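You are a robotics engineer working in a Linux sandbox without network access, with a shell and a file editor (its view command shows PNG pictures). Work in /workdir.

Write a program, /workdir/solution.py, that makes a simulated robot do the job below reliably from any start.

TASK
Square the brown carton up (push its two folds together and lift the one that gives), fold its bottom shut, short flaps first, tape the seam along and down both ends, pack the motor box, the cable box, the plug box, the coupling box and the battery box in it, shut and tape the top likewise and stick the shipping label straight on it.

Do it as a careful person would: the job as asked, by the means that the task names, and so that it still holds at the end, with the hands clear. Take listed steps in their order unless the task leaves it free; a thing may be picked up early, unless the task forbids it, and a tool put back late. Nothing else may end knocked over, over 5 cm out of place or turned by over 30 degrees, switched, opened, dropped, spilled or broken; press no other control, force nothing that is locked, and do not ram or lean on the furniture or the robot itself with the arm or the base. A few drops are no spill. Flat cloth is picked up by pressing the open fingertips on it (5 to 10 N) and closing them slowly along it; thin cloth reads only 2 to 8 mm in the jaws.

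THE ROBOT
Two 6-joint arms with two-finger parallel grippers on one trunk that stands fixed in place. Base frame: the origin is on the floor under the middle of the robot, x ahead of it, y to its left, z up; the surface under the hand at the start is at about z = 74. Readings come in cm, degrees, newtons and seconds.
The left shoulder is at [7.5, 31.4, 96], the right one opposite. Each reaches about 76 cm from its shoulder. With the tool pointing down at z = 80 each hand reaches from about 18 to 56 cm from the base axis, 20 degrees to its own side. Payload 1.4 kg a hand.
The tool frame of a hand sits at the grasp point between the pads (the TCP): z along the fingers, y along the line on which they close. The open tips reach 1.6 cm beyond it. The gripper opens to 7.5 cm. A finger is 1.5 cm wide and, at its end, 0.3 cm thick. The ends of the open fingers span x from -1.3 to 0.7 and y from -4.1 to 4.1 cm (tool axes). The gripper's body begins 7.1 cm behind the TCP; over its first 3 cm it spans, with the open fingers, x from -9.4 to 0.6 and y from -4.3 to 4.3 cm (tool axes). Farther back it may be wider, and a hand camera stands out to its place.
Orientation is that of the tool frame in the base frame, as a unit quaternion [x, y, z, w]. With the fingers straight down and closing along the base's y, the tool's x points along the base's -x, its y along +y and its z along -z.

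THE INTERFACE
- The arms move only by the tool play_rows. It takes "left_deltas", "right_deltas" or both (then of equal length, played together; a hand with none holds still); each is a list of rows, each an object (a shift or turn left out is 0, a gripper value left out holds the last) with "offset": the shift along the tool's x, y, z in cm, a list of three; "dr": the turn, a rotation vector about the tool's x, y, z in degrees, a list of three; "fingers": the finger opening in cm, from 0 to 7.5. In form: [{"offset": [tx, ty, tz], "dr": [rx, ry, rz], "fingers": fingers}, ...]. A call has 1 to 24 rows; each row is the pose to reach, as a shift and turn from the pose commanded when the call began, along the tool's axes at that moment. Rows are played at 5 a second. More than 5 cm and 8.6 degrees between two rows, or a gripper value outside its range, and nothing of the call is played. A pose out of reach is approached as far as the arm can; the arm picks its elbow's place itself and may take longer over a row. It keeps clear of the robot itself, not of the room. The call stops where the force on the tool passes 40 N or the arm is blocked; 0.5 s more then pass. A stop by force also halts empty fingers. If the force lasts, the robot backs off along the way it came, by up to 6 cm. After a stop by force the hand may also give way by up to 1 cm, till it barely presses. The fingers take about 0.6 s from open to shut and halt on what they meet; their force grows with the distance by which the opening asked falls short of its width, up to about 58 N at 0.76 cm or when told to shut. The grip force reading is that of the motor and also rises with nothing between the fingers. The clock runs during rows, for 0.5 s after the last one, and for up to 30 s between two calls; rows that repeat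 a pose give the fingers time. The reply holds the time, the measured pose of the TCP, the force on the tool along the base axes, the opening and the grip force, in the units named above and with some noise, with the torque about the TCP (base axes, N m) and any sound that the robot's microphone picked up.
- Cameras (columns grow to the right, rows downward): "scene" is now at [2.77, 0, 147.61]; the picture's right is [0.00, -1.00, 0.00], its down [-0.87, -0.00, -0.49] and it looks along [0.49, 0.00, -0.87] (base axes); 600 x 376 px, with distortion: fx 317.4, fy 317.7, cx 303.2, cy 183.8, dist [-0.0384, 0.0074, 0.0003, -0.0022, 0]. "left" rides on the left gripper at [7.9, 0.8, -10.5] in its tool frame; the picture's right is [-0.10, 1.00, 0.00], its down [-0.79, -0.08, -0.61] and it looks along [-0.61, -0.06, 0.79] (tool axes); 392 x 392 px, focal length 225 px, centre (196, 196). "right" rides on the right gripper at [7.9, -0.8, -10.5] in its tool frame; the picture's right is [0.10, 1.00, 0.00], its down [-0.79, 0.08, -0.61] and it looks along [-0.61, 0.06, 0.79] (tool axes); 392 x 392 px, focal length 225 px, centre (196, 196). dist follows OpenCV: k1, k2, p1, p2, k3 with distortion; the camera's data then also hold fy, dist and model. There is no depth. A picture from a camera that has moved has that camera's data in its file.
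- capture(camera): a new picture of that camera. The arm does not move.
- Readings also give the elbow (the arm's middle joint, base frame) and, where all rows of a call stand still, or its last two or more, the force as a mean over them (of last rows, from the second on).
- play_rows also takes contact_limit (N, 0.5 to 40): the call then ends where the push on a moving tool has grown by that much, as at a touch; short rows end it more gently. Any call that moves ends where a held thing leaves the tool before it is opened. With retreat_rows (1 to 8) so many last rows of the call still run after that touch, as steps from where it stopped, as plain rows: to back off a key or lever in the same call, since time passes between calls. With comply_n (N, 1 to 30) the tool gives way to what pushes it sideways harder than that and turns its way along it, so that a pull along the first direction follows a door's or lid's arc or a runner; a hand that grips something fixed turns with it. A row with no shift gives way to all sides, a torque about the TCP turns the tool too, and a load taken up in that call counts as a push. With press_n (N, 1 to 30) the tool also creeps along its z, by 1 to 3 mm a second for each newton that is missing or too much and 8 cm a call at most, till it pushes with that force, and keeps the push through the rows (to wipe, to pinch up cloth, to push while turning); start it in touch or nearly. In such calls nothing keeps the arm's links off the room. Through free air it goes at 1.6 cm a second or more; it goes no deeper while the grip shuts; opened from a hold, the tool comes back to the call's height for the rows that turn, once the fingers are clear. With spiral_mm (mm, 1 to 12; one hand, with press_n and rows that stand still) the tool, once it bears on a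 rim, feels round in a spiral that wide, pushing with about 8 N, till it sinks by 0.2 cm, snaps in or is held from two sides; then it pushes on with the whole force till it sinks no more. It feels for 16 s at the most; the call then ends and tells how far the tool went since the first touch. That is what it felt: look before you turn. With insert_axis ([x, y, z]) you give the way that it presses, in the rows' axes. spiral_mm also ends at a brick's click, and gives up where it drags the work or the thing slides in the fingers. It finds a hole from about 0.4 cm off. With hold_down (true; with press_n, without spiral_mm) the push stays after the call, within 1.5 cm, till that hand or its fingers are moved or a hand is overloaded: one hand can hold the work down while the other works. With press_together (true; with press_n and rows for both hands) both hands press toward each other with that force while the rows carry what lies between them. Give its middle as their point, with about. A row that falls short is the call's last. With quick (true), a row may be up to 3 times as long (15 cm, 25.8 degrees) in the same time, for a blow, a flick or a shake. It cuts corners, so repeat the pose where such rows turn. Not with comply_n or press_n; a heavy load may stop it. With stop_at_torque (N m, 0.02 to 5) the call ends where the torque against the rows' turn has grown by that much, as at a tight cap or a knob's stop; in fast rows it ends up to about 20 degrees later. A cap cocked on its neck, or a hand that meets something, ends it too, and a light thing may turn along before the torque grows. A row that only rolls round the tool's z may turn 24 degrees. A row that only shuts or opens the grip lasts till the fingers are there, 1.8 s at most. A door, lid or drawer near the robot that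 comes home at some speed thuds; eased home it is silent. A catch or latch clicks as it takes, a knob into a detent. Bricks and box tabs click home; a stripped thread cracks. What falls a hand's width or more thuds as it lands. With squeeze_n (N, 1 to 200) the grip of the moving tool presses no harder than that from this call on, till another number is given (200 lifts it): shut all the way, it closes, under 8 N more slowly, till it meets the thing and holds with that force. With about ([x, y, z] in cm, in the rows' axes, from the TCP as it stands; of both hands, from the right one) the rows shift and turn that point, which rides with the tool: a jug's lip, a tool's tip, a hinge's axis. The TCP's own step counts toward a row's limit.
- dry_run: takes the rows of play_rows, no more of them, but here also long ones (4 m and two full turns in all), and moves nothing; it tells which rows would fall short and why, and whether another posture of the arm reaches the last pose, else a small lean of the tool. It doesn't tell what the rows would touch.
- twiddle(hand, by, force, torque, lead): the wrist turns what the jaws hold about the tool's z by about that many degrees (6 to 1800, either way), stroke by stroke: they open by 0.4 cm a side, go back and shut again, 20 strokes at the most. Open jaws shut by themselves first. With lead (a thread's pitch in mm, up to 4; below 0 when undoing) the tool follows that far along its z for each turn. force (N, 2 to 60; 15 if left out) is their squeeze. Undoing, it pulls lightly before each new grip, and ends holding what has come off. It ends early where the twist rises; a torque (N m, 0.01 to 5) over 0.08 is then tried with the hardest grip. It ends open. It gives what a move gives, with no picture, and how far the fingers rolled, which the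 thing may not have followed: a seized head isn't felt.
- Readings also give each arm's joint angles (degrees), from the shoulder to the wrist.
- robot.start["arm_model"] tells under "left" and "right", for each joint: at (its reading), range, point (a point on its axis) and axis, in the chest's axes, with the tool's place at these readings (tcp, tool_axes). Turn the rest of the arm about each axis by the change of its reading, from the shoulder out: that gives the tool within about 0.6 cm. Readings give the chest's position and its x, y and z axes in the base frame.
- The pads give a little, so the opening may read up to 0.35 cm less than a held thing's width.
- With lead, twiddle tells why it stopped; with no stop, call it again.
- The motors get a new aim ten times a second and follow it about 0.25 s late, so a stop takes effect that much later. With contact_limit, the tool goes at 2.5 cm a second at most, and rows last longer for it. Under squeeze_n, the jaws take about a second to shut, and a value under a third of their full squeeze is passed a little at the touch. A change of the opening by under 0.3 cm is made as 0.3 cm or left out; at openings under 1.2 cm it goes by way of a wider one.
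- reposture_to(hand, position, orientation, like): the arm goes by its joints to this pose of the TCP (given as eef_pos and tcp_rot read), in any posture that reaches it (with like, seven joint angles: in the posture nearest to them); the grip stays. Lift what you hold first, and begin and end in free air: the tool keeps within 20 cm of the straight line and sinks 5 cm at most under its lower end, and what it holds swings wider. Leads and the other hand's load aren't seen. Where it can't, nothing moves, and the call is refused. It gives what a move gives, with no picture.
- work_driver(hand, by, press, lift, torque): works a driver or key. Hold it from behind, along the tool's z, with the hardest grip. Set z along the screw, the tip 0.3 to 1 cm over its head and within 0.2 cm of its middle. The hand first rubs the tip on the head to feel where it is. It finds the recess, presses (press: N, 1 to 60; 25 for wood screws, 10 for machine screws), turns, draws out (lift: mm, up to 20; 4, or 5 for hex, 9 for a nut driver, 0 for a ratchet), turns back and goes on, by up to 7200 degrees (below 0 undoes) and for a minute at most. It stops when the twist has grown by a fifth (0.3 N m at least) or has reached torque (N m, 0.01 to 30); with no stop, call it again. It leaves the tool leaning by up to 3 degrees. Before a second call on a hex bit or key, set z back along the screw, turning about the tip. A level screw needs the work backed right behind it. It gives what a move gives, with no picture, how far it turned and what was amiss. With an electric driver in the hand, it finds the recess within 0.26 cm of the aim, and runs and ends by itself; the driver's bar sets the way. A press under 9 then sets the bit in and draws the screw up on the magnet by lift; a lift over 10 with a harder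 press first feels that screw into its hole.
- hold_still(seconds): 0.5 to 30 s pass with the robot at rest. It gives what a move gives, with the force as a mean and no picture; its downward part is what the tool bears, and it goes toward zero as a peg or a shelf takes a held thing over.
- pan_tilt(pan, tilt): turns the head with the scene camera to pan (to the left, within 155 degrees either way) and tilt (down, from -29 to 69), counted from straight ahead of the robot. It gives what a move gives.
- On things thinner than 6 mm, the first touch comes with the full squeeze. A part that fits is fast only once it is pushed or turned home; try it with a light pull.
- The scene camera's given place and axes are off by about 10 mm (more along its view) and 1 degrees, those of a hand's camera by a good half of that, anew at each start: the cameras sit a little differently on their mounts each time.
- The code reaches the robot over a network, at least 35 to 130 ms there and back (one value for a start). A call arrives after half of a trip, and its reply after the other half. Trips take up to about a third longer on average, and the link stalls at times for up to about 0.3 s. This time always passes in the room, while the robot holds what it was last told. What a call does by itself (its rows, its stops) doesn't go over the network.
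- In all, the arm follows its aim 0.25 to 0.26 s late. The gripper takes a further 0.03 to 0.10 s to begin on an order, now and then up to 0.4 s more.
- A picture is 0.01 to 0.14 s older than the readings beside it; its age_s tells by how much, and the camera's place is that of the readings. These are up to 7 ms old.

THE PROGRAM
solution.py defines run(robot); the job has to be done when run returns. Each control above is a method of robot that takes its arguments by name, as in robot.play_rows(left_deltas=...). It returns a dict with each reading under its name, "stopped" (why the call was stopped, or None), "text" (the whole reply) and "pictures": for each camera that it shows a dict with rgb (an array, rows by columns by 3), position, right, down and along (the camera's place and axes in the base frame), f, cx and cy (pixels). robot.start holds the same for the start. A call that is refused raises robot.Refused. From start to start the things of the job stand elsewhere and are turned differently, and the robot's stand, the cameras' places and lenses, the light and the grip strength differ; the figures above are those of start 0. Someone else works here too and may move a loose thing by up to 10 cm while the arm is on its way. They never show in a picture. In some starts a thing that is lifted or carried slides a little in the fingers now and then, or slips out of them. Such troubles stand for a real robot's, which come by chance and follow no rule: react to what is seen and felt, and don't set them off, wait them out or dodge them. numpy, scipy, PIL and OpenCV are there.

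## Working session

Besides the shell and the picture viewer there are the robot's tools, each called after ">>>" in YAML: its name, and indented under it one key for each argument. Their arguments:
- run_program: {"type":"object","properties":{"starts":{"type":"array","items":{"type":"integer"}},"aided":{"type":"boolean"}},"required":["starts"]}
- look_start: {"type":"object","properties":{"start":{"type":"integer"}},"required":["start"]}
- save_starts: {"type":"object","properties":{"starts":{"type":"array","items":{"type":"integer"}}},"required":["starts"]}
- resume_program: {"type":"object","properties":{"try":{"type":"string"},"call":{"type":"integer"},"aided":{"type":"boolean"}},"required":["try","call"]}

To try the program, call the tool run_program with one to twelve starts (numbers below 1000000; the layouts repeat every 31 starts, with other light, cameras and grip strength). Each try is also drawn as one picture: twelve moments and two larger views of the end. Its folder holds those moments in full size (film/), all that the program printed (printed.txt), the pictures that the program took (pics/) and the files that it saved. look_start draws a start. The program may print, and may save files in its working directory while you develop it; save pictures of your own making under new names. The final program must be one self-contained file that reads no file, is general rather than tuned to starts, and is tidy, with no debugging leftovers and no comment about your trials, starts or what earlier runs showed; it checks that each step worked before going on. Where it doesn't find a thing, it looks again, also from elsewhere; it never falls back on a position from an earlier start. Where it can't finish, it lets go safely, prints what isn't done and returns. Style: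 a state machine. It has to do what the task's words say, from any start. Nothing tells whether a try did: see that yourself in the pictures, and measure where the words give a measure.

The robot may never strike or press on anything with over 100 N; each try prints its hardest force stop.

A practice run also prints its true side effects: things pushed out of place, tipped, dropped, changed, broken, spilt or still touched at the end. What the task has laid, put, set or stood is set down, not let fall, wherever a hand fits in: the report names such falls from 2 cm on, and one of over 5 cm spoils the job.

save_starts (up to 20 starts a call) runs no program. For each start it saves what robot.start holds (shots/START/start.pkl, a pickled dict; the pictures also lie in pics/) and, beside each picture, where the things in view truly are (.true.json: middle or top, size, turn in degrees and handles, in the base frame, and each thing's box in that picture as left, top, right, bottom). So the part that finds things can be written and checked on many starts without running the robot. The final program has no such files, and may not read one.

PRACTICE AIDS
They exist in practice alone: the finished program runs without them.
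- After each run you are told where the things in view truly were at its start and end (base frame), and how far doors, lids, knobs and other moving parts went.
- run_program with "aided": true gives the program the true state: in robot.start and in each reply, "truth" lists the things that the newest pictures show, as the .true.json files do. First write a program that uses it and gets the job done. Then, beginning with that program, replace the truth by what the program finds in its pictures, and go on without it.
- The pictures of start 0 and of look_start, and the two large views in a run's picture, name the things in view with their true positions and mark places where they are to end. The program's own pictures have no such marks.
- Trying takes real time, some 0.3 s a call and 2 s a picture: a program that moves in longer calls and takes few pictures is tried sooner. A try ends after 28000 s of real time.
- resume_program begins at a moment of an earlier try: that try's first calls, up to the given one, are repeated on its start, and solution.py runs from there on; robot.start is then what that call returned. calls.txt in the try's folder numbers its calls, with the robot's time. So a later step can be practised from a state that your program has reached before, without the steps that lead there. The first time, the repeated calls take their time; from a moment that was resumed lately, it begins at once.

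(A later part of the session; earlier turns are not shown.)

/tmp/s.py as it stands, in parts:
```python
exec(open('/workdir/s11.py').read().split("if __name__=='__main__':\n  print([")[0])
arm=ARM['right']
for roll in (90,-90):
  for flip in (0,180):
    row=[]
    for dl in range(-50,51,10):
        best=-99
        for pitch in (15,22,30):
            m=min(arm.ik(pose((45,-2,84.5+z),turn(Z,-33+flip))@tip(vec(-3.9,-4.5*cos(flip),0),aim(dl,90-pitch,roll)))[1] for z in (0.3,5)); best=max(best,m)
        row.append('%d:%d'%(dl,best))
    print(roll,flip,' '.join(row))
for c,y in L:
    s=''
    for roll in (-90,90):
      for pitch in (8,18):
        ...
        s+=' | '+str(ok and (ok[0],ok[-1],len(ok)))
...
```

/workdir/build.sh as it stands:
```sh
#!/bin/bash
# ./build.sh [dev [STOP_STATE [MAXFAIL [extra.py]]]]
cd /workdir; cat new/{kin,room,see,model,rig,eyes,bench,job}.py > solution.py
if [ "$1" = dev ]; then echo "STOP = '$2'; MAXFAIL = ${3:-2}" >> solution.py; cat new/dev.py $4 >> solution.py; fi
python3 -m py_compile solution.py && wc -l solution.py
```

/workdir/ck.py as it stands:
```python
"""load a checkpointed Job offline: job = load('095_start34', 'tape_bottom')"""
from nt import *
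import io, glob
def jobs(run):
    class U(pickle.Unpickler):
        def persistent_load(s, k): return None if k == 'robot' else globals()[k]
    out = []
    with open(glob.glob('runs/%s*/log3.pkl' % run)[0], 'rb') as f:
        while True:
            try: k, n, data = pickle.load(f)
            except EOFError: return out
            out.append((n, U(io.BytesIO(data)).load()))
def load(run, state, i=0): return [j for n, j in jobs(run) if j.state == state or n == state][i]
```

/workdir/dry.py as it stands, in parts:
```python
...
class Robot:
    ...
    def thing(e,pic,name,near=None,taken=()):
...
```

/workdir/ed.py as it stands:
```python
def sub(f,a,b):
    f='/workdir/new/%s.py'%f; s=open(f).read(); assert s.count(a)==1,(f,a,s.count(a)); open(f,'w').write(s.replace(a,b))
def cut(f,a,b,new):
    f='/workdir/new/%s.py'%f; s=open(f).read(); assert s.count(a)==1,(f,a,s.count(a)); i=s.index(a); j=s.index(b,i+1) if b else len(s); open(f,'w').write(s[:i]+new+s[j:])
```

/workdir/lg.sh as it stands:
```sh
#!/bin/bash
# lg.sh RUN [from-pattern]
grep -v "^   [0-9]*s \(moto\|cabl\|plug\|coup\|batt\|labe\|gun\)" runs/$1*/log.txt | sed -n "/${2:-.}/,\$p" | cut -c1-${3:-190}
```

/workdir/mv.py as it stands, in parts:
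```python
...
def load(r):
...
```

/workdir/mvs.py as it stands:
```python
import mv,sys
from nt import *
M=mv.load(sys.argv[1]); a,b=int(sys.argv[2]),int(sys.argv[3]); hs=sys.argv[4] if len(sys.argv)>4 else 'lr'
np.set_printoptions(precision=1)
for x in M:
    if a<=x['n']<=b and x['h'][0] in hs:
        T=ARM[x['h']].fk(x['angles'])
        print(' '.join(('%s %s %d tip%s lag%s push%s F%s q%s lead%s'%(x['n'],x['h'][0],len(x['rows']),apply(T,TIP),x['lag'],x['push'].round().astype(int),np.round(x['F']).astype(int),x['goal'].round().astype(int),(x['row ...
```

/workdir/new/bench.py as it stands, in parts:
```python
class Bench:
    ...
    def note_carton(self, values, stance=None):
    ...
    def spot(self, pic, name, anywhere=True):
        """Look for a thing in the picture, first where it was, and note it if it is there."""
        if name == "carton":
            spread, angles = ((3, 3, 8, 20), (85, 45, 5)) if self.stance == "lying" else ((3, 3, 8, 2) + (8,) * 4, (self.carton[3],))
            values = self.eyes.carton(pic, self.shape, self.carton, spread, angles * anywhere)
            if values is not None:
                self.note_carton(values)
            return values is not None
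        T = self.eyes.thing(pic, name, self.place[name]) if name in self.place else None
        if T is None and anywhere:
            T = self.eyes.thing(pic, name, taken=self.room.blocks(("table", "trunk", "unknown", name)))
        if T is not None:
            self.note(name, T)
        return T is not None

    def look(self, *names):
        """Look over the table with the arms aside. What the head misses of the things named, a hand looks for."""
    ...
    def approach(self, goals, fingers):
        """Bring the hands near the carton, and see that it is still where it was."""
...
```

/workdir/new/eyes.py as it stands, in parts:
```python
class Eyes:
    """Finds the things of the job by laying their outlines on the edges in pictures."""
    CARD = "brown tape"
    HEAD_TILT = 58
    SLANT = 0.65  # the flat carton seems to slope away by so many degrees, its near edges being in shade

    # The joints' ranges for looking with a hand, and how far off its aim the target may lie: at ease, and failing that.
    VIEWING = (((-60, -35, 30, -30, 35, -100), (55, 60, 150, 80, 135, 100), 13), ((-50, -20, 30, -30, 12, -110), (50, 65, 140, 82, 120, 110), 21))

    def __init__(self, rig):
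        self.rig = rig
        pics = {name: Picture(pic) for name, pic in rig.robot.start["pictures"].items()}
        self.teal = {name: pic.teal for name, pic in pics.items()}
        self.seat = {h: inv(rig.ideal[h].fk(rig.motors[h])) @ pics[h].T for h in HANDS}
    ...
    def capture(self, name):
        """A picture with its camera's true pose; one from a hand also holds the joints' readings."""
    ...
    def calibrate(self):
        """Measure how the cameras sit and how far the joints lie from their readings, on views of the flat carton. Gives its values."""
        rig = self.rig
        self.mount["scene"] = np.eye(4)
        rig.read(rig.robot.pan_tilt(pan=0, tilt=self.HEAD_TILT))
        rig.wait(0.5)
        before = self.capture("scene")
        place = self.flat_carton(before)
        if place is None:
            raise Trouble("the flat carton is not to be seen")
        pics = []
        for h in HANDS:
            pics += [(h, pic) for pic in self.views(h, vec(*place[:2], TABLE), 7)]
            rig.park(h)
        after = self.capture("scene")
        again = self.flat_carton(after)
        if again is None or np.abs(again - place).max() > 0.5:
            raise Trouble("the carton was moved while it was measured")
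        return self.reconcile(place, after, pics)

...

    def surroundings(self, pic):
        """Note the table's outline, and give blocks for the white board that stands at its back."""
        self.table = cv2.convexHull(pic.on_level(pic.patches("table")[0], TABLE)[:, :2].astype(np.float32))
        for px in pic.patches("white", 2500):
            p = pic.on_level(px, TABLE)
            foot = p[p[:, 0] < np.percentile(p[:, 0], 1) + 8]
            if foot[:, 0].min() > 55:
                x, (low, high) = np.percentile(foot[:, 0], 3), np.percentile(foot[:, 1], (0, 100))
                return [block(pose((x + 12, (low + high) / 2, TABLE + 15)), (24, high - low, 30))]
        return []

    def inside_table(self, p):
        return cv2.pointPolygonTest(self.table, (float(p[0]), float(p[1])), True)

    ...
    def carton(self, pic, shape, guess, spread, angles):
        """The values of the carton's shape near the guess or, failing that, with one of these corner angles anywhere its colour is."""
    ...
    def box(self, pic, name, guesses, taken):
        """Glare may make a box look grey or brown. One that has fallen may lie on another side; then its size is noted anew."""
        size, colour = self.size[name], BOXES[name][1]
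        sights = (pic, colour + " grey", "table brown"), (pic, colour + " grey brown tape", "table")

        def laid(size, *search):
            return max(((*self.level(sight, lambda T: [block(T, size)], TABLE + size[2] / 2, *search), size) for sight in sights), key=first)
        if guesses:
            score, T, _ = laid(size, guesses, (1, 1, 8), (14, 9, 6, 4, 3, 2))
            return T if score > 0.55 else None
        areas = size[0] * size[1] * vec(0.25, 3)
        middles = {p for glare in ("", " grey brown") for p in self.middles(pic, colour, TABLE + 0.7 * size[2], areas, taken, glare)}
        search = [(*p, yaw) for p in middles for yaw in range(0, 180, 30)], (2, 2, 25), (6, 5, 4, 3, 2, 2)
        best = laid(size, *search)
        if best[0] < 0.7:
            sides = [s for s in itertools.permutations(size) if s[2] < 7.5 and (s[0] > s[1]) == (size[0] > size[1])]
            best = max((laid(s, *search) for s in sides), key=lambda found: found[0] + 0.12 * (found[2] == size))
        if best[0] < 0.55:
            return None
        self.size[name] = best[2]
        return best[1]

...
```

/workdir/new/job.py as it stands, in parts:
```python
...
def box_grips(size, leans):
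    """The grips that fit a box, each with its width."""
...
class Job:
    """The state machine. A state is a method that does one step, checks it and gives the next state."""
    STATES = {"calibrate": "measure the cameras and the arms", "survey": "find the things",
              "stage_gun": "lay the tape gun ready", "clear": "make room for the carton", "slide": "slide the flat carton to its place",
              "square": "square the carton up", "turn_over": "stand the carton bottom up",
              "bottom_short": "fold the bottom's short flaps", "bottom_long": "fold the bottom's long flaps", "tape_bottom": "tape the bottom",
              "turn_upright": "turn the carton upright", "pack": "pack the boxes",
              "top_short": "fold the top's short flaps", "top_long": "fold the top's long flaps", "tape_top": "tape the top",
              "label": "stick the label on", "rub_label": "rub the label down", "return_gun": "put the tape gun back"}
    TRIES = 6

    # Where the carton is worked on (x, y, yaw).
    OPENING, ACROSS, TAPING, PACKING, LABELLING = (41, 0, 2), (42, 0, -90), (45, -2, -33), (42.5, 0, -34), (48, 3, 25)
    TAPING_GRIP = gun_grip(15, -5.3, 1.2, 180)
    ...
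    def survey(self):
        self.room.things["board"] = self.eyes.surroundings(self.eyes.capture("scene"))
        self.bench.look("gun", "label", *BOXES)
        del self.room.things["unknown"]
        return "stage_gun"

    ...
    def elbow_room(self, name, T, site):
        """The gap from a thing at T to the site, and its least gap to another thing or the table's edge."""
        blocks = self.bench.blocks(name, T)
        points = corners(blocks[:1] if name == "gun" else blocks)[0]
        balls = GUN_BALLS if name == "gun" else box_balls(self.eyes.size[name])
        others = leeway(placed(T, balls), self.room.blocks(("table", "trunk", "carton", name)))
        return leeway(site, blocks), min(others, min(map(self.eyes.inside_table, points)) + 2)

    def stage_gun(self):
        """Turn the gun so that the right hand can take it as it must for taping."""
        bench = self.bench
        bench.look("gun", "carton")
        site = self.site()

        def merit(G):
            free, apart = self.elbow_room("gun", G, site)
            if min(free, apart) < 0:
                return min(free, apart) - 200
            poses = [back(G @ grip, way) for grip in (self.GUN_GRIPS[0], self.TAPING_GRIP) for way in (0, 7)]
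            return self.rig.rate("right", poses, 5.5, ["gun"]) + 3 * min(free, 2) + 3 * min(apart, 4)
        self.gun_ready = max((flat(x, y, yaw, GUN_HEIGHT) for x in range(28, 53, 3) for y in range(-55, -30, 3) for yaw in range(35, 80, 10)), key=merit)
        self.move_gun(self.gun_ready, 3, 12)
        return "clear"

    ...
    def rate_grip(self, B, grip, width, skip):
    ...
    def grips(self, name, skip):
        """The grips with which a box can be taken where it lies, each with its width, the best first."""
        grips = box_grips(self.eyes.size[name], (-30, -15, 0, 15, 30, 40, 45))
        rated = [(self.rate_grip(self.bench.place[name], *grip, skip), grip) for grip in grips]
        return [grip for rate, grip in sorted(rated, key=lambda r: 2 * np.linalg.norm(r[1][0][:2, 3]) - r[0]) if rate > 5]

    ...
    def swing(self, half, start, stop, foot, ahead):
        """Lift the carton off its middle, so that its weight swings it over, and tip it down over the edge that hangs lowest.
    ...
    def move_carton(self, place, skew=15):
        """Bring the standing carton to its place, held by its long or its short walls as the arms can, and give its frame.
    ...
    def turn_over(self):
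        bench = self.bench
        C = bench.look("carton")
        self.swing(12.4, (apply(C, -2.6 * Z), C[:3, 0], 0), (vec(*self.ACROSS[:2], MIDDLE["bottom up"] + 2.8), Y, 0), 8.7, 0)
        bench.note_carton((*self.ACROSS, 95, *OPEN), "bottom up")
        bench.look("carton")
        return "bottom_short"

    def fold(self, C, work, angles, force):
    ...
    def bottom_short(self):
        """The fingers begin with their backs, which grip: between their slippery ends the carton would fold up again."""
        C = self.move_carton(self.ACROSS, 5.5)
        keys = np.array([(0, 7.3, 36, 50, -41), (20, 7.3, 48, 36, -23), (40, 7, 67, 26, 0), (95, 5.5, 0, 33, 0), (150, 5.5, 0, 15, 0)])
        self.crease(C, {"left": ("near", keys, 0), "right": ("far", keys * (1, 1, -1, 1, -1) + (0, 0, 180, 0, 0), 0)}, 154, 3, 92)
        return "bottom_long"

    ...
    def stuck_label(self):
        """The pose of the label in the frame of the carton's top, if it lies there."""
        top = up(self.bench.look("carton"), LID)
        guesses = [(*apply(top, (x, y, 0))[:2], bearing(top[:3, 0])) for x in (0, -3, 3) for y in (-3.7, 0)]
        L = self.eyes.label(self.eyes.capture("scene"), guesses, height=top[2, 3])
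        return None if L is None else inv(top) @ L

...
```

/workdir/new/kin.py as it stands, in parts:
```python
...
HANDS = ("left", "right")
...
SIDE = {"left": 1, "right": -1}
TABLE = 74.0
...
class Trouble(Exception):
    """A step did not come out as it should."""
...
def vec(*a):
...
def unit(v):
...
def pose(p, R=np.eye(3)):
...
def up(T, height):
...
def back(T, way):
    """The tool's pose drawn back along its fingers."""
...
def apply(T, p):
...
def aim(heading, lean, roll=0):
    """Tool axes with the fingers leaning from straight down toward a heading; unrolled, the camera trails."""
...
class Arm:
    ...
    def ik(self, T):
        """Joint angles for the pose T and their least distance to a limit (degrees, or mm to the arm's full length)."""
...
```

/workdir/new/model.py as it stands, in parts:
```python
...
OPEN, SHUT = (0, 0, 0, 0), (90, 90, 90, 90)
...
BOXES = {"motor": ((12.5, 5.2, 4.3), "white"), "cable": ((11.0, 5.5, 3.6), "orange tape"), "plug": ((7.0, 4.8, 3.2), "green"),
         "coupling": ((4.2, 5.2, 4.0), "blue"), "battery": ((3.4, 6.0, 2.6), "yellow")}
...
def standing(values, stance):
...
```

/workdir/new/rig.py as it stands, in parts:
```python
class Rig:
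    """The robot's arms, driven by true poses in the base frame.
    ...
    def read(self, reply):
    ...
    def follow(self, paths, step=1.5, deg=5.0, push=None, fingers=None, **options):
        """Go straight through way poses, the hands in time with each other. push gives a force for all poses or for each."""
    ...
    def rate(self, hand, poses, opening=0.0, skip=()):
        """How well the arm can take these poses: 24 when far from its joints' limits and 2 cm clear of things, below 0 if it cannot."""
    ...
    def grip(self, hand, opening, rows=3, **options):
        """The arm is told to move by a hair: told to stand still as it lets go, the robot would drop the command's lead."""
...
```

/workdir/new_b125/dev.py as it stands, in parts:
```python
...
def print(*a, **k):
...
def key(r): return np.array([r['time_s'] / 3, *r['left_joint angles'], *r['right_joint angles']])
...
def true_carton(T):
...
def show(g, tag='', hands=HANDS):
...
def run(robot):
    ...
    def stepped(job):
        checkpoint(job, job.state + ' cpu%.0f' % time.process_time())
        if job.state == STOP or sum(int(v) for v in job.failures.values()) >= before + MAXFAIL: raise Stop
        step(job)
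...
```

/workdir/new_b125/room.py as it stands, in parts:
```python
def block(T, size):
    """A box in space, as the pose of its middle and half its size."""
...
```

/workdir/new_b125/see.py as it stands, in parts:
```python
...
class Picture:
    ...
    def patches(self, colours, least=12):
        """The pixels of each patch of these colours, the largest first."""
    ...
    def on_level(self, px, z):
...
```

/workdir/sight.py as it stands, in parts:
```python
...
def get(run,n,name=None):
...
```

```bash
cd /workdir && sed -n '/120 t=/,/255 t=/p' runs/133_start34/log.txt | sed 's/\[ */[/g; s/  */ /g' | cut -c1-150 | head -60; python3 mvs.py 133_start34 222 236 | cut -c1-150; grep -h "carton \[" runs/13[03]_*/log.txt | grep -o "q0\.[0-9]*" | sort | uniq -c | head -22 | tr '\n' ' '
```

```text
[120 t=182] clear cpu15
 122s carton [42 1 26 1] q0.99
 122s batt(51 42 -163)e(-1.2 -0.9 -0.0 2) q0.78
 126H cabl(63 33 106)e(-0.1 -0.0 -0.7 -0) q0.98
[130 t=197] clear cpu16
 132s carton [42 1 26 1] q0.99
 132s cabl(57 32 106)e(-1.5 -0.7 -0.0 0) q0.75
 138H coup(72 -1 27)e(-0.2 0.1 -1.0 -0) q0.69
[144 t=222] clear cpu17
 146s carton [42 1 26 1] q0.99
 146s coup(61 3 24)e(-1.3 -0.1 -0.0 -4) q0.89
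 150H coup(62 4 28)e(-0.3 0.1 -0.6 -0) q0.71
Could not make room for the carton: the left hand cannot reach [62. 4. 76.].
[160 t=249] clear cpu19
 161s carton [42 1 26 1] q0.99
 161s coup(61 3 26)e(-1.2 -0.1 -0.0 -2) q0.88
 165H coup(62 4 29)e(-0.1 0.3 -0.6 1) q0.72
Could not make room for the carton: the left hand cannot reach [61. 3. 76.].
[172 t=268] clear cpu20
 173s carton [42 1 26 1] q0.99
 173s coup(61 3 26)e(-1.2 -0.1 -0.0 -2) q0.87
 178H coup(62 3 28)e(-0.2 -0.1 -0.8 0) q0.99
[184 t=284] clear cpu20
 186s carton [42 1 26 1] q0.99
 186s coup(58 5 27)e(-1.2 -0.1 -0.0 -1) q0.89
 189H coup(59 5 27)e(-0.3 0.2 -0.7 -1) q0.70
 197 held coupling [0.2 0.1 -0. ] [-0.5 0.9 0.7] q0.73
[208 t=320] clear cpu22
 210s carton [42 1 26 1] q0.99
 210s coup(32 47 1)e(-0.9 -1.1 -0.0 -3) q0.77
[211 t=325] slide cpu23
[218 t=341] clear cpu23
 220s carton [41 0 4 1] e[-0.6 0. -0.4] 0 tilt1 th2 q0.98
[221 t=346] square cpu24
 222s carton [41 0 4 1] e[-0.6 0. -0.4] 0 tilt1 th2 q0.98
Could not square the carton up: its folds do not give.
[239 t=379] square cpu25
 240s carton [41 0 3 1] e[-0.5 0. -0.4] -0 tilt1 th2 q0.98
 254s carton [41 4 4 87] q0.75
[255 t=414] turn_over cpu27
223 l 15 tip[41. 13.3 79.1] lag[0.5 0.3 -0.1] push[0 0 0] F[0 1 3] q[ 3 42 110 18 35 12] lead[1 1 1 -2 -2 1]
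223 r 15 tip[43.1 -29.4 79.3] lag[0. 0.3 0.2] push[0 0 0] F[1 -2 2] q[1 39 92 49 90 -3] lead[0 1 1 0 1 1]
224 l 2 tip[40.4 12.9 78.9] lag[-0. -0.1 -0.3] push[0 0 0] F[6 3 -4] q[ 3 42 110 18 35 12] lead[1 -2 1 -1 -1 1]
224 r 2 tip[43. -29.7 79.1] lag[-0. 0.1 -0. ] push[0 0 0] F[1 1 3] q[1 39 92 49 90 -3] lead[0 1 1 -1 1 1]
225 l 2 tip[40.6 12.8 79.2] lag[0.1 -0.1 -0.1] push[0 0 0] F[6 2 -3] q[ 3 42 110 18 35 12] lead[1 -2 1 -1 -1 1]
227 l 4 tip[40. 12.6 75.6] lag[-0.5 -0.3 0.1] push[0 0 0] F[-3 1 3] q[ 3 49 110 12 35 12] lead[1 1 -1 -1 -1 0]
227 r 4 tip[42.9 -29.7 75.5] lag[-0.1 -0. 0.2] push[0 0 0] F[0 0 3] q[1 44 94 42 90 -3] lead[0 1 1 -2 1 1]
228 l 2 tip[40.5 12.7 75.2] lag[-0. -0.2 -0.2] push[0 0 0] F[-5 -1 3] q[ 3 49 110 12 35 12] lead[0 1 0 -1 1 -1]
229 l 2 tip[40.1 12.9 75.2] lag[-0.4 -0. -0.2] push[0 0 0] F[0 -1 -4] q[ 3 49 110 12 35 12] lead[0 -2 0 0 1 0]
230 l 2 tip[40.4 12.9 75.5] lag[-0. -0. 0.] push[0 0 0] F[1 -1 -2] q[ 3 49 110 12 35 12] lead[0 -2 0 -1 1 1]
231 l 11 tip[40.3 13.2 73.9] lag[-0.2 0.2 -0.4] push[0 -4 -7] F[-4 2 9] q[ 3 51 110 10 35 12] lead[0 2 0 -3 4 0]
231 r 11 tip[42.9 -27. 73.8] lag[-0. 0.3 -0.3] push[0 4 -2] F[2 -4 2] q[4 45 95 40 90 0] lead[1 1 1 -1 -3 2]
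232 l 21 tip[40.8 13.4 73.9] lag[0.3 0.5 -0.3] push[0 -4 -3] F[0 7 0] q[ 6 47 109 14 45 14] lead[2 -1 -1 1 0 1]
232 r 21 tip[42.9 -24.9 85.5] lag[0.3 -2.4 0.2] push[0 4 -1] F[0 -9 -2] q[11 35 85 61 90 7] lead[3 -1 -1 -1 -8 3]
233 l 13 tip[40.8 13.4 73.8] lag[0.3 0.5 -0.4] push[0 0 -7] F[-3 1 8] q[ 3 51 110 10 35 12] lead[0 3 0 -1 4 -2]
233 r 13 tip[42.7 -29.2 73.6] lag[-0.4 0.5 -0.6] push[0 0 -2] F[-7 0 2] q[1 45 95 40 90 -3] lead[-1 1 -1 0 2 -2]
234 l 2 tip[40.8 13.1 74.4] lag[0.4 0.2 0.2] push[0 0 -7] F[-1 0 10] q[ 3 51 110 10 35 12] lead[0 3 0 0 6 -2]
235 l 9 tip[40.7 14.4 79.6] lag[-0.2 -0.1 -0.2] push[0 0 0] F[2 0 -3] q[ 0 42 109 22 33 8] lead[0 -2 0 2 -1 -1]
236 r 2 tip[42.7 -30. 73.6] lag[-0.3 -0.3 -0.5] push[0 0 -2] F[-8 0 2] q[1 45 95 40 90 -3] lead[0 1 -1 0 0 -1]
      1 q0.46       1 q0.48       1 q0.49       1 q0.52       3 q0.58       2 q0.59       3 q0.60       7 q0.61       1 q0.62       1 q0.63       2 q0.64       1 q0.66       1 q0.67       1 q0.68       3 q0.69       1 q0.70      12 q0.71       5 q0.72       3 q0.73       9 q0.74       2 q0.75       2 q0.76 
```

```bash
cd /workdir && for a in "32 96 113" "33 97 112" "50 296 311" "31 99 111" "47 100 110"; do set -- $a; echo "-- $1"; sed -n "/^\[$2 t=/,/^\[$3 t=/p" runs/133_start$1/log.txt | sed 's/\[ */[/g; s/  */ /g' | cut -c1-130;  sed -n "/^\[$3 t=/,+4p" runs/133_start$1/log.txt | sed 's/\[ */[/g; s/  */ /g' | cut -c1-130 | tail -4; done
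```

```text
-- 32
[96 t=157] clear cpu12
 98s carton [32 8 25 1] e[-0.5 0.1 -0.1] -0 tilt0 th2 q0.99
 98s batt(54 33 3)e(-0.7 -0.2 -0.0 -1) q0.66
 102H cabl(60 20 18)e(-0.2 0.1 -0.6 -0) q0.82
Could not make room for the carton: the fingers have missed the cable.
[113 t=185] clear cpu13
 114s carton [32 8 25 1] e[-0.5 0.1 -0.1] -0 tilt0 th2 q0.99
 114s cabl(50 23 18)e(-0.7 0.0 -0.0 0) q0.89
 119H cabl(50 23 18)e(-0.3 0.0 -0.6 0) q0.93
 124 held cable [-0. -0. 0.2] [0.2 2.5 -0.1] q0.94
-- 33
[97 t=166] clear cpu12
 99s carton [38 -1 -3 1] e[-0.6 -0.2 -0.5] 1 tilt1 th2 q0.98
 99s cabl(25 51 77)e(-1.4 -0.5 -0.0 1) q0.76
 101H batt(62 30 180)e(0.0 -0.1 -0.8 1) q0.96
Could not make room for the carton: the fingers have missed the battery.
[112 t=189] clear cpu14
 113s carton [38 -1 -3 1] e[-0.6 -0.2 -0.4] 1 tilt1 th2 q0.98
 113s batt(66 29 -175)e(-1.4 -0.0 0.0 -4) q0.84
 115H coup(60 6 117)e(-0.4 -0.6 -1.0 1) q0.89
 120 held coupling [-0.2 0. -0.2] [0.7 -3.9 -0. ] q0.80
-- 50
[296 t=582] pack cpu32
 297s carton [42 1 -32 90 1 1 2 2] q0.96
 299H moto(31 37 71)e(-0.3 0.2 -0.1 -1) q0.99
Could not pack the boxes: the fingers have missed the motor.
[311 t=599] pack cpu33
 312s carton [42 1 -32 90 1 1 2 2] q0.96
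 312s moto(33 28 72)e(-0.4 -0.3 0.1 1) q0.87
 314H moto(33 28 71)e(-0.3 0.1 -0.1 -0) q0.99
 325 held motor [-0.5 0.1 0.3] [-0. 0.1 -0.3] q0.78
-- 31
[99 t=156] clear cpu12
 101s carton [35 5 14 1] q0.95
 101s moto(32 37 -163)e(-0.7 -0.4 0.1 0) q0.95
 105H cable UNSEEN q0.38
Could not make room for the carton: the cable is no longer where it was.
[111 t=171] clear cpu14
 112s carton [35 5 14 1] q0.99
 112s cabl(44 30 87)e(-0.8 -0.3 -0.0 -1) q0.81
 114H cabl(44 30 88)e(-0.4 0.4 -0.4 -0) q0.95
 122 held cable [-0.1 -0.1 -0.2] [-0.4 0.4 -0.1] q0.80
-- 47
[100 t=165] clear cpu13
 102s carton [41 -7 3 1] e[-0.5 0.2 -0.1] 0 tilt0 th2 q0.99
 102s moto(34 39 16)e(-0.6 -0.2 0.1 -0) q0.98
 104H coup(40 20 136)e(-0.4 -0.1 -0.4 0) q0.84
Could not make room for the carton: the coupling is no longer where it was.
[110 t=181] clear cpu14
 111s carton [41 -7 3 1] e[-0.5 0.2 -0.1] 0 tilt0 th2 q0.99
 111s coup(41 17 137)e(-0.5 0.0 -0.0 -0) q0.93
 114H coup(41 17 137)e(-0.5 0.0 -0.3 0) q0.98
 119 held coupling [-0. -0.2 -0. ] [0.3 -0.3 -0.2] q0.88
```

```bash
cd /workdir && cat > e_.py <<'E'
from ed import *
cut('eyes','    def surroundings(self, pic):','    def inside_table','''    def surroundings(self, pic):
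        """Note the table's outline, the fence that runs along its left side and the white board that stands at its back."""
        self.table = cv2.convexHull(pic.on_level(pic.patches("table")[0], TABLE)[:, :2].astype(np.float32))
        fixtures = self.rig.room.things["fixtures"] = [block(pose((60, self.table[..., 1].max() + self.FENCE + 10, 100)), (240, 20, 200))]
        for px in pic.patches("white", 2500):
            p = pic.on_level(px, TABLE)
            foot = p[p[:, 0] < np.percentile(p[:, 0], 1) + 8]
            if foot[:, 0].min() > 55:
                x, (low, high) = np.percentile(foot[:, 0], 3), np.percentile(foot[:, 1], (0, 100))
                fixtures.append(block(pose((x + 12, (low + high) / 2, TABLE + 15)), (24, high - low, 30)))
                break

''')
sub('eyes','''    HEAD_TILT = 58
''','''    HEAD_TILT = 58
    FENCE = 12.5  # from the table's edge
''')
sub('eyes','''            raise Trouble("the flat carton is not to be seen")
''','''            raise Trouble("the flat carton is not to be seen")
        self.surroundings(before)
''')
sub('job','''        self.room.things["board"] = self.eyes.surroundings(self.eyes.capture("scene"))
''','''        self.eyes.surroundings(self.eyes.capture("scene"))
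''')
sub('eyes','''        """Glare may make a box look grey or brown. One that has fallen may lie on another side; then its size is noted anew."""
        size, colour = self.size[name], BOXES[name][1]
        sights = (pic, colour + " grey", "table brown"), (pic, colour + " grey brown tape", "table")
''','''        """Glare may make a box look grey or brown, and at the table's edge it stands against the floor.

        One that has fallen may lie on another side; then its size is noted anew."""
        size, colour = self.size[name], BOXES[name][1]
        sights = (pic, colour + " grey", "table brown"), (pic, colour + " grey brown tape", "table"), (pic, colour, "not " + colour)
''')
sub('job','min(map(self.eyes.inside_table, points)) + 2)','min(map(self.eyes.inside_table, points)) + 1)')
sub('job','''        bench = self.bench
        C = bench.look("carton")
        self.swing(12.4, (apply(C, -2.6 * Z), C[:3, 0], 0),''','''        """The left finger takes hold a little lower than the right, so that their squeeze props the carton open."""
        bench = self.bench
        C = bench.look("carton")
        self.swing(12.4, (apply(C, -2.6 * Z), unit(C[:3, 0] - 0.02 * Z), 0),''')
sub('bench','''((3, 3, 8, 2) + (8,) * 4, (self.carton[3],))''','''((3, 3, 8, 3) + (8,) * 4, (90, 120, 60))''')
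sub('job','''        grips = box_grips(self.eyes.size[name], (-30, -15, 0, 15, 30, 40, 45))
        rated = [(self.rate_grip(self.bench.place[name], *grip, skip), grip) for grip in grips]
''','''        arm, B = self.rig.arm["left"], self.bench.place[name]
        farther = pose(1.5 * unit(B[:3, 3] - arm.base)) @ B
        grips = [grip for grip in box_grips(self.eyes.size[name], (-30, -15, 0, 15, 30, 40, 45)) if arm.ik(farther @ grip[0])[1] > 0]
        rated = [(self.rate_grip(B, *grip, skip), grip) for grip in grips]
''')
E
python3 e_.py; grep -n "board" new/*.py dry.py; cat dr.sh; sed -n 1,200p dry.py | head -90
```

```text
new/eyes.py:119:        """Note the table's outline, the fence that runs along its left side and the white board that stands at its back."""
#!/bin/bash
# dr.sh "layouts" flags
L=($1); A=(); B=(); for i in "${!L[@]}"; do if ((i%2)); then B+=(${L[$i]}); else A+=(${L[$i]}); fi; done
OMP_NUM_THREADS=1 python3 dry.py ${A[@]} $2 > /tmp/dry0.txt 2>&1 & OMP_NUM_THREADS=1 python3 dry.py ${B[@]} $2 > /tmp/dry1.txt 2>&1; wait
cat /tmp/dry0.txt /tmp/dry1.txt | (grep -q Traceback /tmp/dry[01].txt && tail -20 || sort -n) | cut -c1-220
"""kinematic dry run of the whole job on known layouts: python3 dry.py [layouts]"""
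from nt import *
import sys
LAY=pickle.load(open('layouts.pkl','rb'))
class Robot:
    class Refused(Exception): pass
    def __init__(s,n): s.start=pickle.load(open(f'shots/{n}/start.pkl','rb')); s.t=0
LOG={}
def play(g,commands,fingers=None,**o):
    n=len(next(iter(commands.values()))); g.robot.t+=0.2*n+0.7*math.ceil(n/24)
    for h in commands:
        g.sent[h]=commands[h][-1]; g.angles[h]=g.goal[h]; g.now[h]=g.arm[h].fk(g.goal[h])
        if fingers and h in fingers: g.opening[h]=fingers[h] if fingers[h] or 'squeeze_n' not in o else g.width
    g.motors=dict(g.sent)
_run=Rig.run
Rig.lag=lambda g,h: NONE
def run_(g,angles,*a,**k):
    for h,Q in angles.items():
        m=min(g.arm[h].ik(g.arm[h].fk(q))[1] for q in Q); LOG['m']=min(LOG.get('m',99),m)
        d=g.gauge(h,0,('carton','table','label')+tuple(BOXES)+('gun',))(np.array(Q)).min(); LOG['c']=min(LOG.get('c',99),d)
    QL,QR=(np.array(angles[h]) if h in angles else g.goal[h][None] for h in HANDS); LOG['a']=min(LOG.get('a',99),g.apart(QL,QR,0).min())
    return _run(g,angles,*a,**k)
Rig.run=run_; Rig.play=play; Rig.wait=lambda g,s: setattr(g.robot,'t',g.robot.t+s)
_park=Rig.park
def park(g,*h): g.unsure=set(); _park(g,*h)
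Rig.park=park
_pick=Bench.pick
def pick(b,hand,name,grip,width,*a): b.rig.width=width or 0.0; LOG['x']=LOG.get('x','')+name[:3]+' '; _pick(b,hand,name,grip,width,*a); b.rig.width=0.3
Bench.pick=pick
_di=Job.draw_in
def di(j,name,path,goal):
    LOG['x']=LOG.get('x','')+'hook-%s(%d) '%(name[:3],2*len(path)-8); _di(j,name,path,goal)
Job.draw_in=di
Job.stuck_label=lambda j: pose((0,-3.7,0)); Eyes.capture=lambda e,n: None; Eyes.held=lambda e,h,n,g: g
Eyes.carton=lambda e,pic,shape,guess,*a: guess
exec(__import__('textwrap').dedent(open('new/job.py').read().split('    def tape(self):')[1].split('    def check_tape')[0].join(('    def tape(self):',''))).replace('< 0.6 for','< 0.9 for')); Job.tape=tape; Job.check_tape=lambda j: None
def main(n):
    L=LAY[n]; Eyes.calibrate=lambda e: vec(*L['carton'],2)
    def sur(e,pic):
        e.table=np.float32([(min(20,L['carton'][0]-12),-60),(99,-60),(99,58),(min(20,L['carton'][0]-12),58)]).reshape(-1,1,2); return [block(pose((max(v[0] for k,v in L.items() if 'box' in k)+21,10,89)),(24,45,30))]
    Eyes.surroundings=sur
    def thing(e,pic,name,near=None,taken=()):
        if near is not None: return near
        if name=='gun': return flat(*L.get('red tape gun',(L['carton'][0],L['carton'][1]-42,10)),GUN_HEIGHT)
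        if name=='label': x,y,a=L.get('shipping label',(70,-35,-90)); return flat(x,y,a+90,LABEL_HEIGHT)
        x,y,a=L[name+' box']; s=e.size[name]; return box_pose((x,y,a+90*(s[0]<s[1])),s)
    Eyes.thing=thing
    r=Robot(n); j=Job(r); j.rig.width=0.3; out=''; t0=time.time(); seq=[]
    while j.state!='done' and not ('-c' in sys.argv and j.state=='square'):
        st=j.state
        if not seq or seq[-1][0]!=st: LOG.clear(); seq.append([st,None])
        try: j.state=getattr(j,st)()
        except Trouble as e: out+=' FAIL %s: %s'%(st,e); seq[-1][1]=dict(LOG); break
        seq[-1][1]=dict(LOG)
        if j.failures[st]>=5: out+=' LOOP '+st; break
    bad=' '.join('%s(m%.0f c%.1f a%.1f)'%(s,l.get('m',99),l.get('c',99),l.get('a',99)) for s,l in seq if l.get('m',99)<3 or l.get('c',99)<-3 or l.get('a',99)<0 or '-v' in sys.argv)
    print(n,'%.0fs cpu %.0f'%(r.t,time.time()-t0),bad,'|',' / '.join(l.get('x','') for s,l in seq if s in('clear','pack')),out,flush=True)
if __name__=='__main__':
    for n in [int(a) for a in sys.argv[1:] if a[0]!='-'] or range(20): main(n)
```

```bash
cd /workdir && python3 - <<'E'
s=open('dry.py').read()
a=s.index("        e.table=np.float32("); b=s.index("\n",a)
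s=s[:a]+"""        x,y={10:(15,60),11:(30,60),12:(19,55),13:(20,70),14:(25,64.5),15:(15,55),0:(20,55),1:(19,65.5),2:(19,61),3:(25,54.5),16:(24,50.5),17:(19,65.5),18:(24,66),19:(25,65.5),5:(20,55),6:(19,55),7:(25,70),8:(19,65),9:(17,55)}.get(n,(20,50.5))
        if '-t' in sys.argv: y=max(50.5,max(v[1] for k,v in L.items() if 'box' in k)+5)
        e.table=np.float32([(x,y-130),(x+78,y-130),(x+78,y),(x,y)]).reshape(-1,1,2); e.rig.room.things['fixtures']=[block(pose((max(v[0] for k,v in L.items() if 'box' in k)+21,10,89)),(24,45,30)),block(pose((60,y+e.FENCE+10,100)),(240,20,200))]"""+s[b:]
open('dry.py','w').write(s)
E
./build.sh; cat > a_.py <<'E'
from ck import *
from sight import *
j=load('133_start47',461)
for n in (421,424,466,484,504):
    pic,R=get('133_start47',n,'plug')
    if n!=421: pic.hand=np.eye(4)
    T=j.eyes.thing(pic,'plug',j.bench.place['plug']); T2=j.eyes.thing(pic,'plug',None)
    print(n,None if T is None else T[:3,3],None if T2 is None else T2[:3,3])
j=load('133_start32',188)
for n in (184,190,205):
    pic,R=get('133_start32',n,'carton')
    j.bench.note_carton((42,0,-90,95,0,0,0,0)); t=time.time()
    print(n,j.bench.spot(pic,'carton'),j.bench.carton,time.time()-t)
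E
python3 a_.py; (./dr.sh "0 1 2 3 4 5 6 7 8 9 10 11 12 13 14 15 16 17 18 19" > /tmp/dr_all.txt 2>&1 &)
```

```text
1950 solution.py
421 [46.81 48.08 75.6 ] [46.81 48.09 75.6 ]
424 [47.11 48.14 75.39] [47.09 48.13 75.42]
466 [47.04 48.05 75.32] [47.03 48.04 75.34]
484 [47.22 48.17 75.17] [47.22 48.17 75.18]
504 [47.   48.02 75.52] [46.99 48.02 75.53]
184 True [ 42.07   0.04 -50.49 122.38   0.69   0.54   1.47   0.61] 0.5615842342376709
190 True [ 42.06   0.05 -50.45 122.41   0.65   0.49   1.37   0.61] 0.8646793365478516
205 True [ 43.25   0.19 -53.33 119.89   0.57   2.66   5.78   2.6 ] 0.9682142734527588
```

```bash
cd /workdir && sed -n 60,128p new/kin.py; sleep 200; cat /tmp/dry0.txt /tmp/dry1.txt | sort -n | cut -c1-200
```

```text
    T[:3, :3], T[:3, 3] = R, p
    return T


def flat(x, y, yaw, z=TABLE):
    return pose((x, y, z), turn(Z, yaw))


def nudge(x):
    """A shift and a rotation vector as a pose."""
    return pose(x[:3], cv2.Rodrigues(np.radians(x[3:6]))[0])


def up(T, height):
    return pose(height * Z) @ T


def back(T, way):
    """The tool's pose drawn back along its fingers."""
    return T @ pose(-way * Z)


def bearing(v):
    return math.degrees(math.atan2(v[1], v[0]))


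def wrap(deg, period=360):
    return (deg + period / 2) % period - period / 2


def inv(T):
    return pose(-T[:3, :3].T @ T[:3, 3], T[:3, :3].T)


def apply(T, p):
    return np.asarray(p, float) @ T[:3, :3].T + T[:3, 3]


def tool(along, cam):
    """Tool axes with the fingers along `along` and the camera's side toward `cam`."""
    z = unit(along)
    x = unit(np.asarray(cam, float) - z * np.dot(cam, z))
    return np.column_stack([x, np.cross(z, x), z])


def aim(heading, lean, roll=0):
    """Tool axes with the fingers leaning from straight down toward a heading; unrolled, the camera trails."""
    return turn(Z, heading) @ tool(vec(sin(lean), 0, -cos(lean)), vec(-cos(lean), 0, -sin(lean))) @ turn(Z, roll)


def tip(p, R):
    """The tool's pose with its fingertips at p."""
    return pose(np.asarray(p, float) - R @ TIP, R)


def blend(A, B, t):
    w = rotvec(A[:3, :3].T @ B[:3, :3])
    return pose(A[:3, 3] * (1 - t) + B[:3, 3] * t, A[:3, :3] @ turn(w, np.linalg.norm(w) * t))


def gap(A, B):
    """Distance (cm) and angle (degrees) between two poses."""
    return np.linalg.norm(A[:3, 3] - B[:3, 3]), np.linalg.norm(rotvec(A[:3, :3].T @ B[:3, :3]))


def near(A, B, cm, deg):
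    return np.all(np.array(gap(A, B)) <= (cm, deg))


0 874s cpu 17  | mot cab bat plu  /  / mot cab plu cou bat  
1 854s cpu 17  | bat cab  /  / mot cab plu plu cou bat  
2 861s cpu 17  | cab bat cou plu  / mot cab plu cou bat  
3 914s cpu 19  | mot bat hook-cab(4) hook-cou(14) cou  /  / mot cab cab plu cou bat  
4 911s cpu 22  | cou bat hook-plu(4) plu hook-cab(4) cab  /  / mot cab plu cou bat  
5 853s cpu 18  | plu cou bat  /  / mot cab plu cou bat  
6 882s cpu 18  | mot cou bat plu  /  / mot cab plu cou bat  
7 884s cpu 17  | bat hook-plu(14) hook-cou(6) cou  /  / mot cab plu plu cou bat  
8 864s cpu 17  | bat hook-cab(10) hook-plu(4) plu  /  / mot cab plu cou bat  
9 910s cpu 18  | mot cou plu cab bat  /  / mot cab plu cou bat  
10 860s cpu 17  | cab cou bat  /  / mot cab plu cou bat  
11 890s cpu 17  | mot plu bat hook-cab(14) cab  /  / mot cab plu cou bat  
12 895s cpu 17  | mot bat plu  /  / mot cab cab plu cou cou bat  
13 809s cpu 15  | bat  /  / mot cab plu cou bat  
14 861s cpu 17  | cou hook-plu(12) plu  /  / mot cab cab plu cou bat  
15 876s cpu 17 tape_bottom(m22 c-4.3 a2.4) tape_top(m22 c-4.3 a2.5) | cab plu  /  / mot mot cab plu cou bat bat  
16 907s cpu 19  | mot cou plu hook-bat(10) bat  /  / mot cab plu cou bat  
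17 849s cpu 16  | cou cab bat  /  / mot cab plu cou bat  
18 865s cpu 17  | mot plu hook-bat(6) bat  /  / mot cab plu cou bat  
19 818s cpu 16  | bat plu  /  / mot cab plu cou bat  
```

```bash
cd /workdir && cat > e_.py <<'E'
from ed import *
sub('job','''        bench.note_carton((*self.ACROSS, 95, *OPEN), "bottom up")
        bench.look("carton")
        return "bottom_short"
''','''        bench.note_carton((*self.ACROSS, 90, *OPEN), "bottom up")
        bench.look("carton")
        return "bottom_short"

    def true_up(self):
        """Take a standing carton that has sheared by its short flaps, and bend its walls past square once more."""
        bench, rig = self.bench, self.rig
        bench.look("carton")
        start, past = bench.carton[:4], 90 + 42 * np.sign(90 - bench.carton[3])
        keys = [start * (1 - t) + vec(*self.ACROSS[:2], past - 180, past) * t for t in np.linspace(0, 1, 6)] + [vec(*self.ACROSS, 90)]

        def way(h, lean):
            path = [pose(apply(standing(key, bench.stance), (-12.05 * SIDE[h], 0, 10)), aim(key[2] + 180 - key[3], lean)) for key in keys]
            path = [up(path[0], 7), path[0], *(up(T, 0.6) for T in path[1:]), path[-1], up(path[-1], 7)]
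            return rig.rate(h, path, 4, ["carton"]), path
        paths = {h: max((way(h, lean) for lean in range(20, 61, 5)), key=first)[1] for h in HANDS}

        def go(part, opening):
            rig.follow({h: paths[h][part] for h in HANDS}, step=0.8, deg=3)
            for h in HANDS:
                rig.grip(h, opening, 6, squeeze_n=200)
        self.failures["true_up"] += 1
        bench.approach({h: paths[h][0] for h in HANDS}, dict.fromkeys(HANDS, 4))
        go(slice(1, 2), 0)
        go(slice(2, -3), 0)
        go(slice(-3, -1), 4)
        go(slice(-1, None), 4)
        bench.note_carton((*keys[-1], *bench.carton[4:]))
        return "bottom_short"
''')
sub('job','''        C = self.move_carton(self.ACROSS, 5.5)
''','''        if abs(self.bench.carton[3] - 90) > 17:
            return "true_up"
        C = self.move_carton(self.ACROSS, 5.5)
''')
sub('job','''"turn_over": "stand the carton bottom up",
''','''"turn_over": "stand the carton bottom up", "true_up": "make its corners square",
''')
E
python3 e_.py; cat > exp/t10.py <<'E'

def patch(job):
    job.bench.note_carton((42, 0, -90, 90, *OPEN)); job.bench.look("carton"); job.eyes.surroundings(job.eyes.capture("scene"))
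_grip = Rig.grip
def grip(g, hand, *a, **k):
    _grip(g, hand, *a, **k)
    if hand == 'right':
        g.robot.capture(camera='scene'); show(g, 'th%.0f open %s' % (true_carton(g.robot.truth)[1], g.opening))
Rig.grip = grip
E
./build.sh dev bottom_long 3 exp/t10.py
```

```text
2126 solution.py
```

>>> resume_program:
  try: "133_start32"
  call: 188
  aided: true

```text
start 32: the program ran to its end; ended at 398 s after 39 calls; force stops 0; side effects: none; picture: runs/135_start32/film.png
truly, at the start (base frame, cm): brown carton middle [32.0, 8.1, 74.2], turned -65.0 degrees; motor box middle [36.8, 47.3, 76.1], turned 42.0 degrees; brown carton inside top [28.0, 6.2, 82.8], turned -65.0 degrees; cable box middle [59.9, 19.9, 75.8], turned 18.0 degrees; plug box middle [49.3, 43.7, 75.6], turned 51.0 degrees; coupling box middle [38.1, 34.2, 76.0], turned -124.0 degrees; battery box middle [47.3, 25.8, 75.3], turned -122.0 degrees; shipping label middle [64.1, -33.0, 81.5], turned -90.0 degrees; brown carton front bottom flap middle [23.5, 4.1, 74.2], turned to 0.0 degrees (shut 90.0, open 0.0); brown carton left bottom flap middle [22.4, 7.5, 74.9], turned to 0.0 degrees (shut 90.0, open 0.0); brown carton back bottom flap middle [30.7, -11.3, 75.2], turned to 0.0 degrees (shut 90.0, open 0.0); brown carton left wall middle [30.5, 11.3, 74.9], turned to 2.0 degrees (shut 90.0, open 0.0); brown carton back wall middle [39.2, -7.3, 75.2], turned to 178.0 degrees (shut 90.0, open 0.0); brown carton left top flap middle [38.7, 15.1, 74.9], turned to 0.0 degrees (shut 90.0, open 0.0); brown carton front top flap middle [40.5, 12.1, 74.2], turned to 0.0 degrees (shut 90.0, open 0.0); brown carton back top flap middle [47.7, -3.3, 75.2], turned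 to 0.0 degrees (shut 90.0, open 0.0)
truly, at the end (base frame, cm): brown carton middle [33.6, 0.2, 87.6], turned -89.0 degrees; motor box middle [36.8, 47.3, 76.1], turned 42.0 degrees; brown carton inside top [42.3, 0.3, 92.1], turned -89.0 degrees; cable box middle [27.6, 55.9, 75.8], turned 82.0 degrees; plug box middle [49.3, 43.7, 75.6], turned 51.0 degrees; coupling box middle [38.1, 34.2, 76.0], turned -124.0 degrees; battery box middle [55.1, 33.3, 75.3], turned -86.0 degrees; shipping label middle [64.1, -33.0, 81.5], turned -90.0 degrees; brown carton right bottom flap middle [42.4, -7.6, 92.2], turned to 91.6 degrees (shut 90.0, open 0.0); brown carton left bottom flap middle [42.2, 8.1, 92.2], turned to 92.0 degrees (shut 90.0, open 0.0); brown carton front bottom flap middle [33.6, 0.2, 97.0], turned to 0.1 degrees (shut 90.0, open 0.0); brown carton right wall middle [42.4, -11.9, 87.6], turned to 89.4 degrees (shut 90.0, open 0.0); brown carton left wall middle [42.2, 12.4, 87.6], turned to 89.4 degrees (shut 90.0, open 0.0); brown carton back bottom flap middle [51.0, 0.3, 97.0], turned to -0.1 degrees (shut 90.0, open 0.0); brown carton back wall middle [50.9, 0.3, 87.6], turned to 90.6 degrees (shut 90.0, open 0.0); brown carton right top flap middle [42.4, -11.9, 78.7], turned to -0.0 degrees (shut 90.0, open 0.0)
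truly, parts that move: brown carton front bottom flap turns from 90 (shut) to 0 (open) degrees: 0 at the start, 0 to 0.4 on the way, 0.1 at the end; brown carton left bottom flap turns from 90 (shut) to 0 (open) degrees: 0 at the start, -1.7 to 156.3 on the way, 92 at the end; brown carton back bottom flap turns from 90 (shut) to 0 (open) degrees: 0 at the start, -0.1 to 0.1 on the way, -0.1 at the end; brown carton left wall turns from 90 (shut) to 0 (open) degrees: 2 at the start, 2 to 131.6 on the way, 89.4 at the end; brown carton back wall turns from 90 (shut) to 0 (open) degrees: 178 at the start, 48.4 to 178 on the way, 90.6 at the end; brown carton left top flap turns from 90 (shut) to 0 (open) degrees: 0 at the start, 0 to 0.3 on the way, 0.3 at the end; brown carton front top flap turns from 90 (shut) to 0 (open) degrees: 0 at the start, 0 to 0 on the way, 0 at the end; brown carton back top flap turns from 90 (shut) to 0 (open) degrees: 0 at the start, 0 to 1.5 on the way, 1.5 at the end
192/329 bottom_short; 193/330 true_up; 216/368 bottom_short; 227/398 bottom_long;
```

```bash
cd /workdir && ./lg.sh 135 "" 200 | sed 's/\[ */[/g; s/  */ /g'
```

```text
 190s carton [43 0 -52 121 1 2 5 2] e[0.2 0.3 -0.1] -1 tilt0 th57 q0.79
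[192 t=329] bottom_short cpu2
[193 t=330] true_up cpu2
 194s carton [42 0 -50 122 1 1 2 1] e[-0.6 0.3 -0.1] 1 tilt0 th57 q0.71
 202 th58 open {'left': 0.26, 'right': 0.26} l [35.4 9.5 96.4] lag[-0. -0. 0.1] F[3. -3. 2.] | r [51.2 -9.3 96.5] lag[0.3 -0.2 0. ] F[8. 4. 3.]
 207 th132 open {'left': 0.26, 'right': 0.26} l [50.9 9.3 96.7] lag[-0.3 0.3 -0.2] F[-9. 6. -5.] | r [35. -8.9 96.9] lag[-0.1 0.1 -0.1] F[6. 3. 2.]
 211 th90 open {'left': 3.96, 'right': 3.96} l [43.1 12.1 96.5] lag[0. 0.1 0.1] F[4. -1. 2.] | r [43.3 -11.9 96.4] lag[0.1 0.1 -0. ] F[-2. 0. 2.]
 215 th90 open {'left': 3.96, 'right': 3.96} l [42.9 12.1 103.5] lag[-0.1 0.1 0.1] F[-5. 5. -6.] | r [43.1 -12.2 103.3] lag[-0.1 -0.1 -0.1] F[-7. -3. -5.]
[216 t=368] bottom_short cpu3
 218s carton [42 0 -89 91 1 1 3 0] e[-0.4 0.1 -0. ] 1 tilt0 th90 q0.72
[227 t=398] bottom_long cpu4
```

```bash
cd /workdir && cat > e_.py <<'E'
from ed import *
sub('job','''        if abs(self.bench.carton[3] - 90) > 17:
            return "true_up"
''','''        self.bench.look("carton")
        if abs(self.bench.carton[3] - 90) > 8 and max(self.bench.carton[5::2]) < 25 and self.failures["true_up"] < 3:
            return "true_up"
''')
sub('job','''        bench.note_carton((*self.ACROSS, 90, *OPEN), "bottom up")
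        bench.look("carton")
''','''        bench.note_carton((*self.ACROSS, 90, *OPEN), "bottom up")
''')
sub('job','''        bench.look("carton")
        start, past =''','''        bench.look("carton")
        self.failures["true_up"] += 1
        start, past =''')
sub('job','''        self.failures["true_up"] += 1
        bench.approach(''','''        bench.approach(''')
E
python3 e_.py; sed -i 's/sum(int(v) for v in job.failures.values())/sum(int(v) for k, v in job.failures.items() if k != "true_up")/g' new/dev.py; ./build.sh dev none 5
```

```text
2117 solution.py
```

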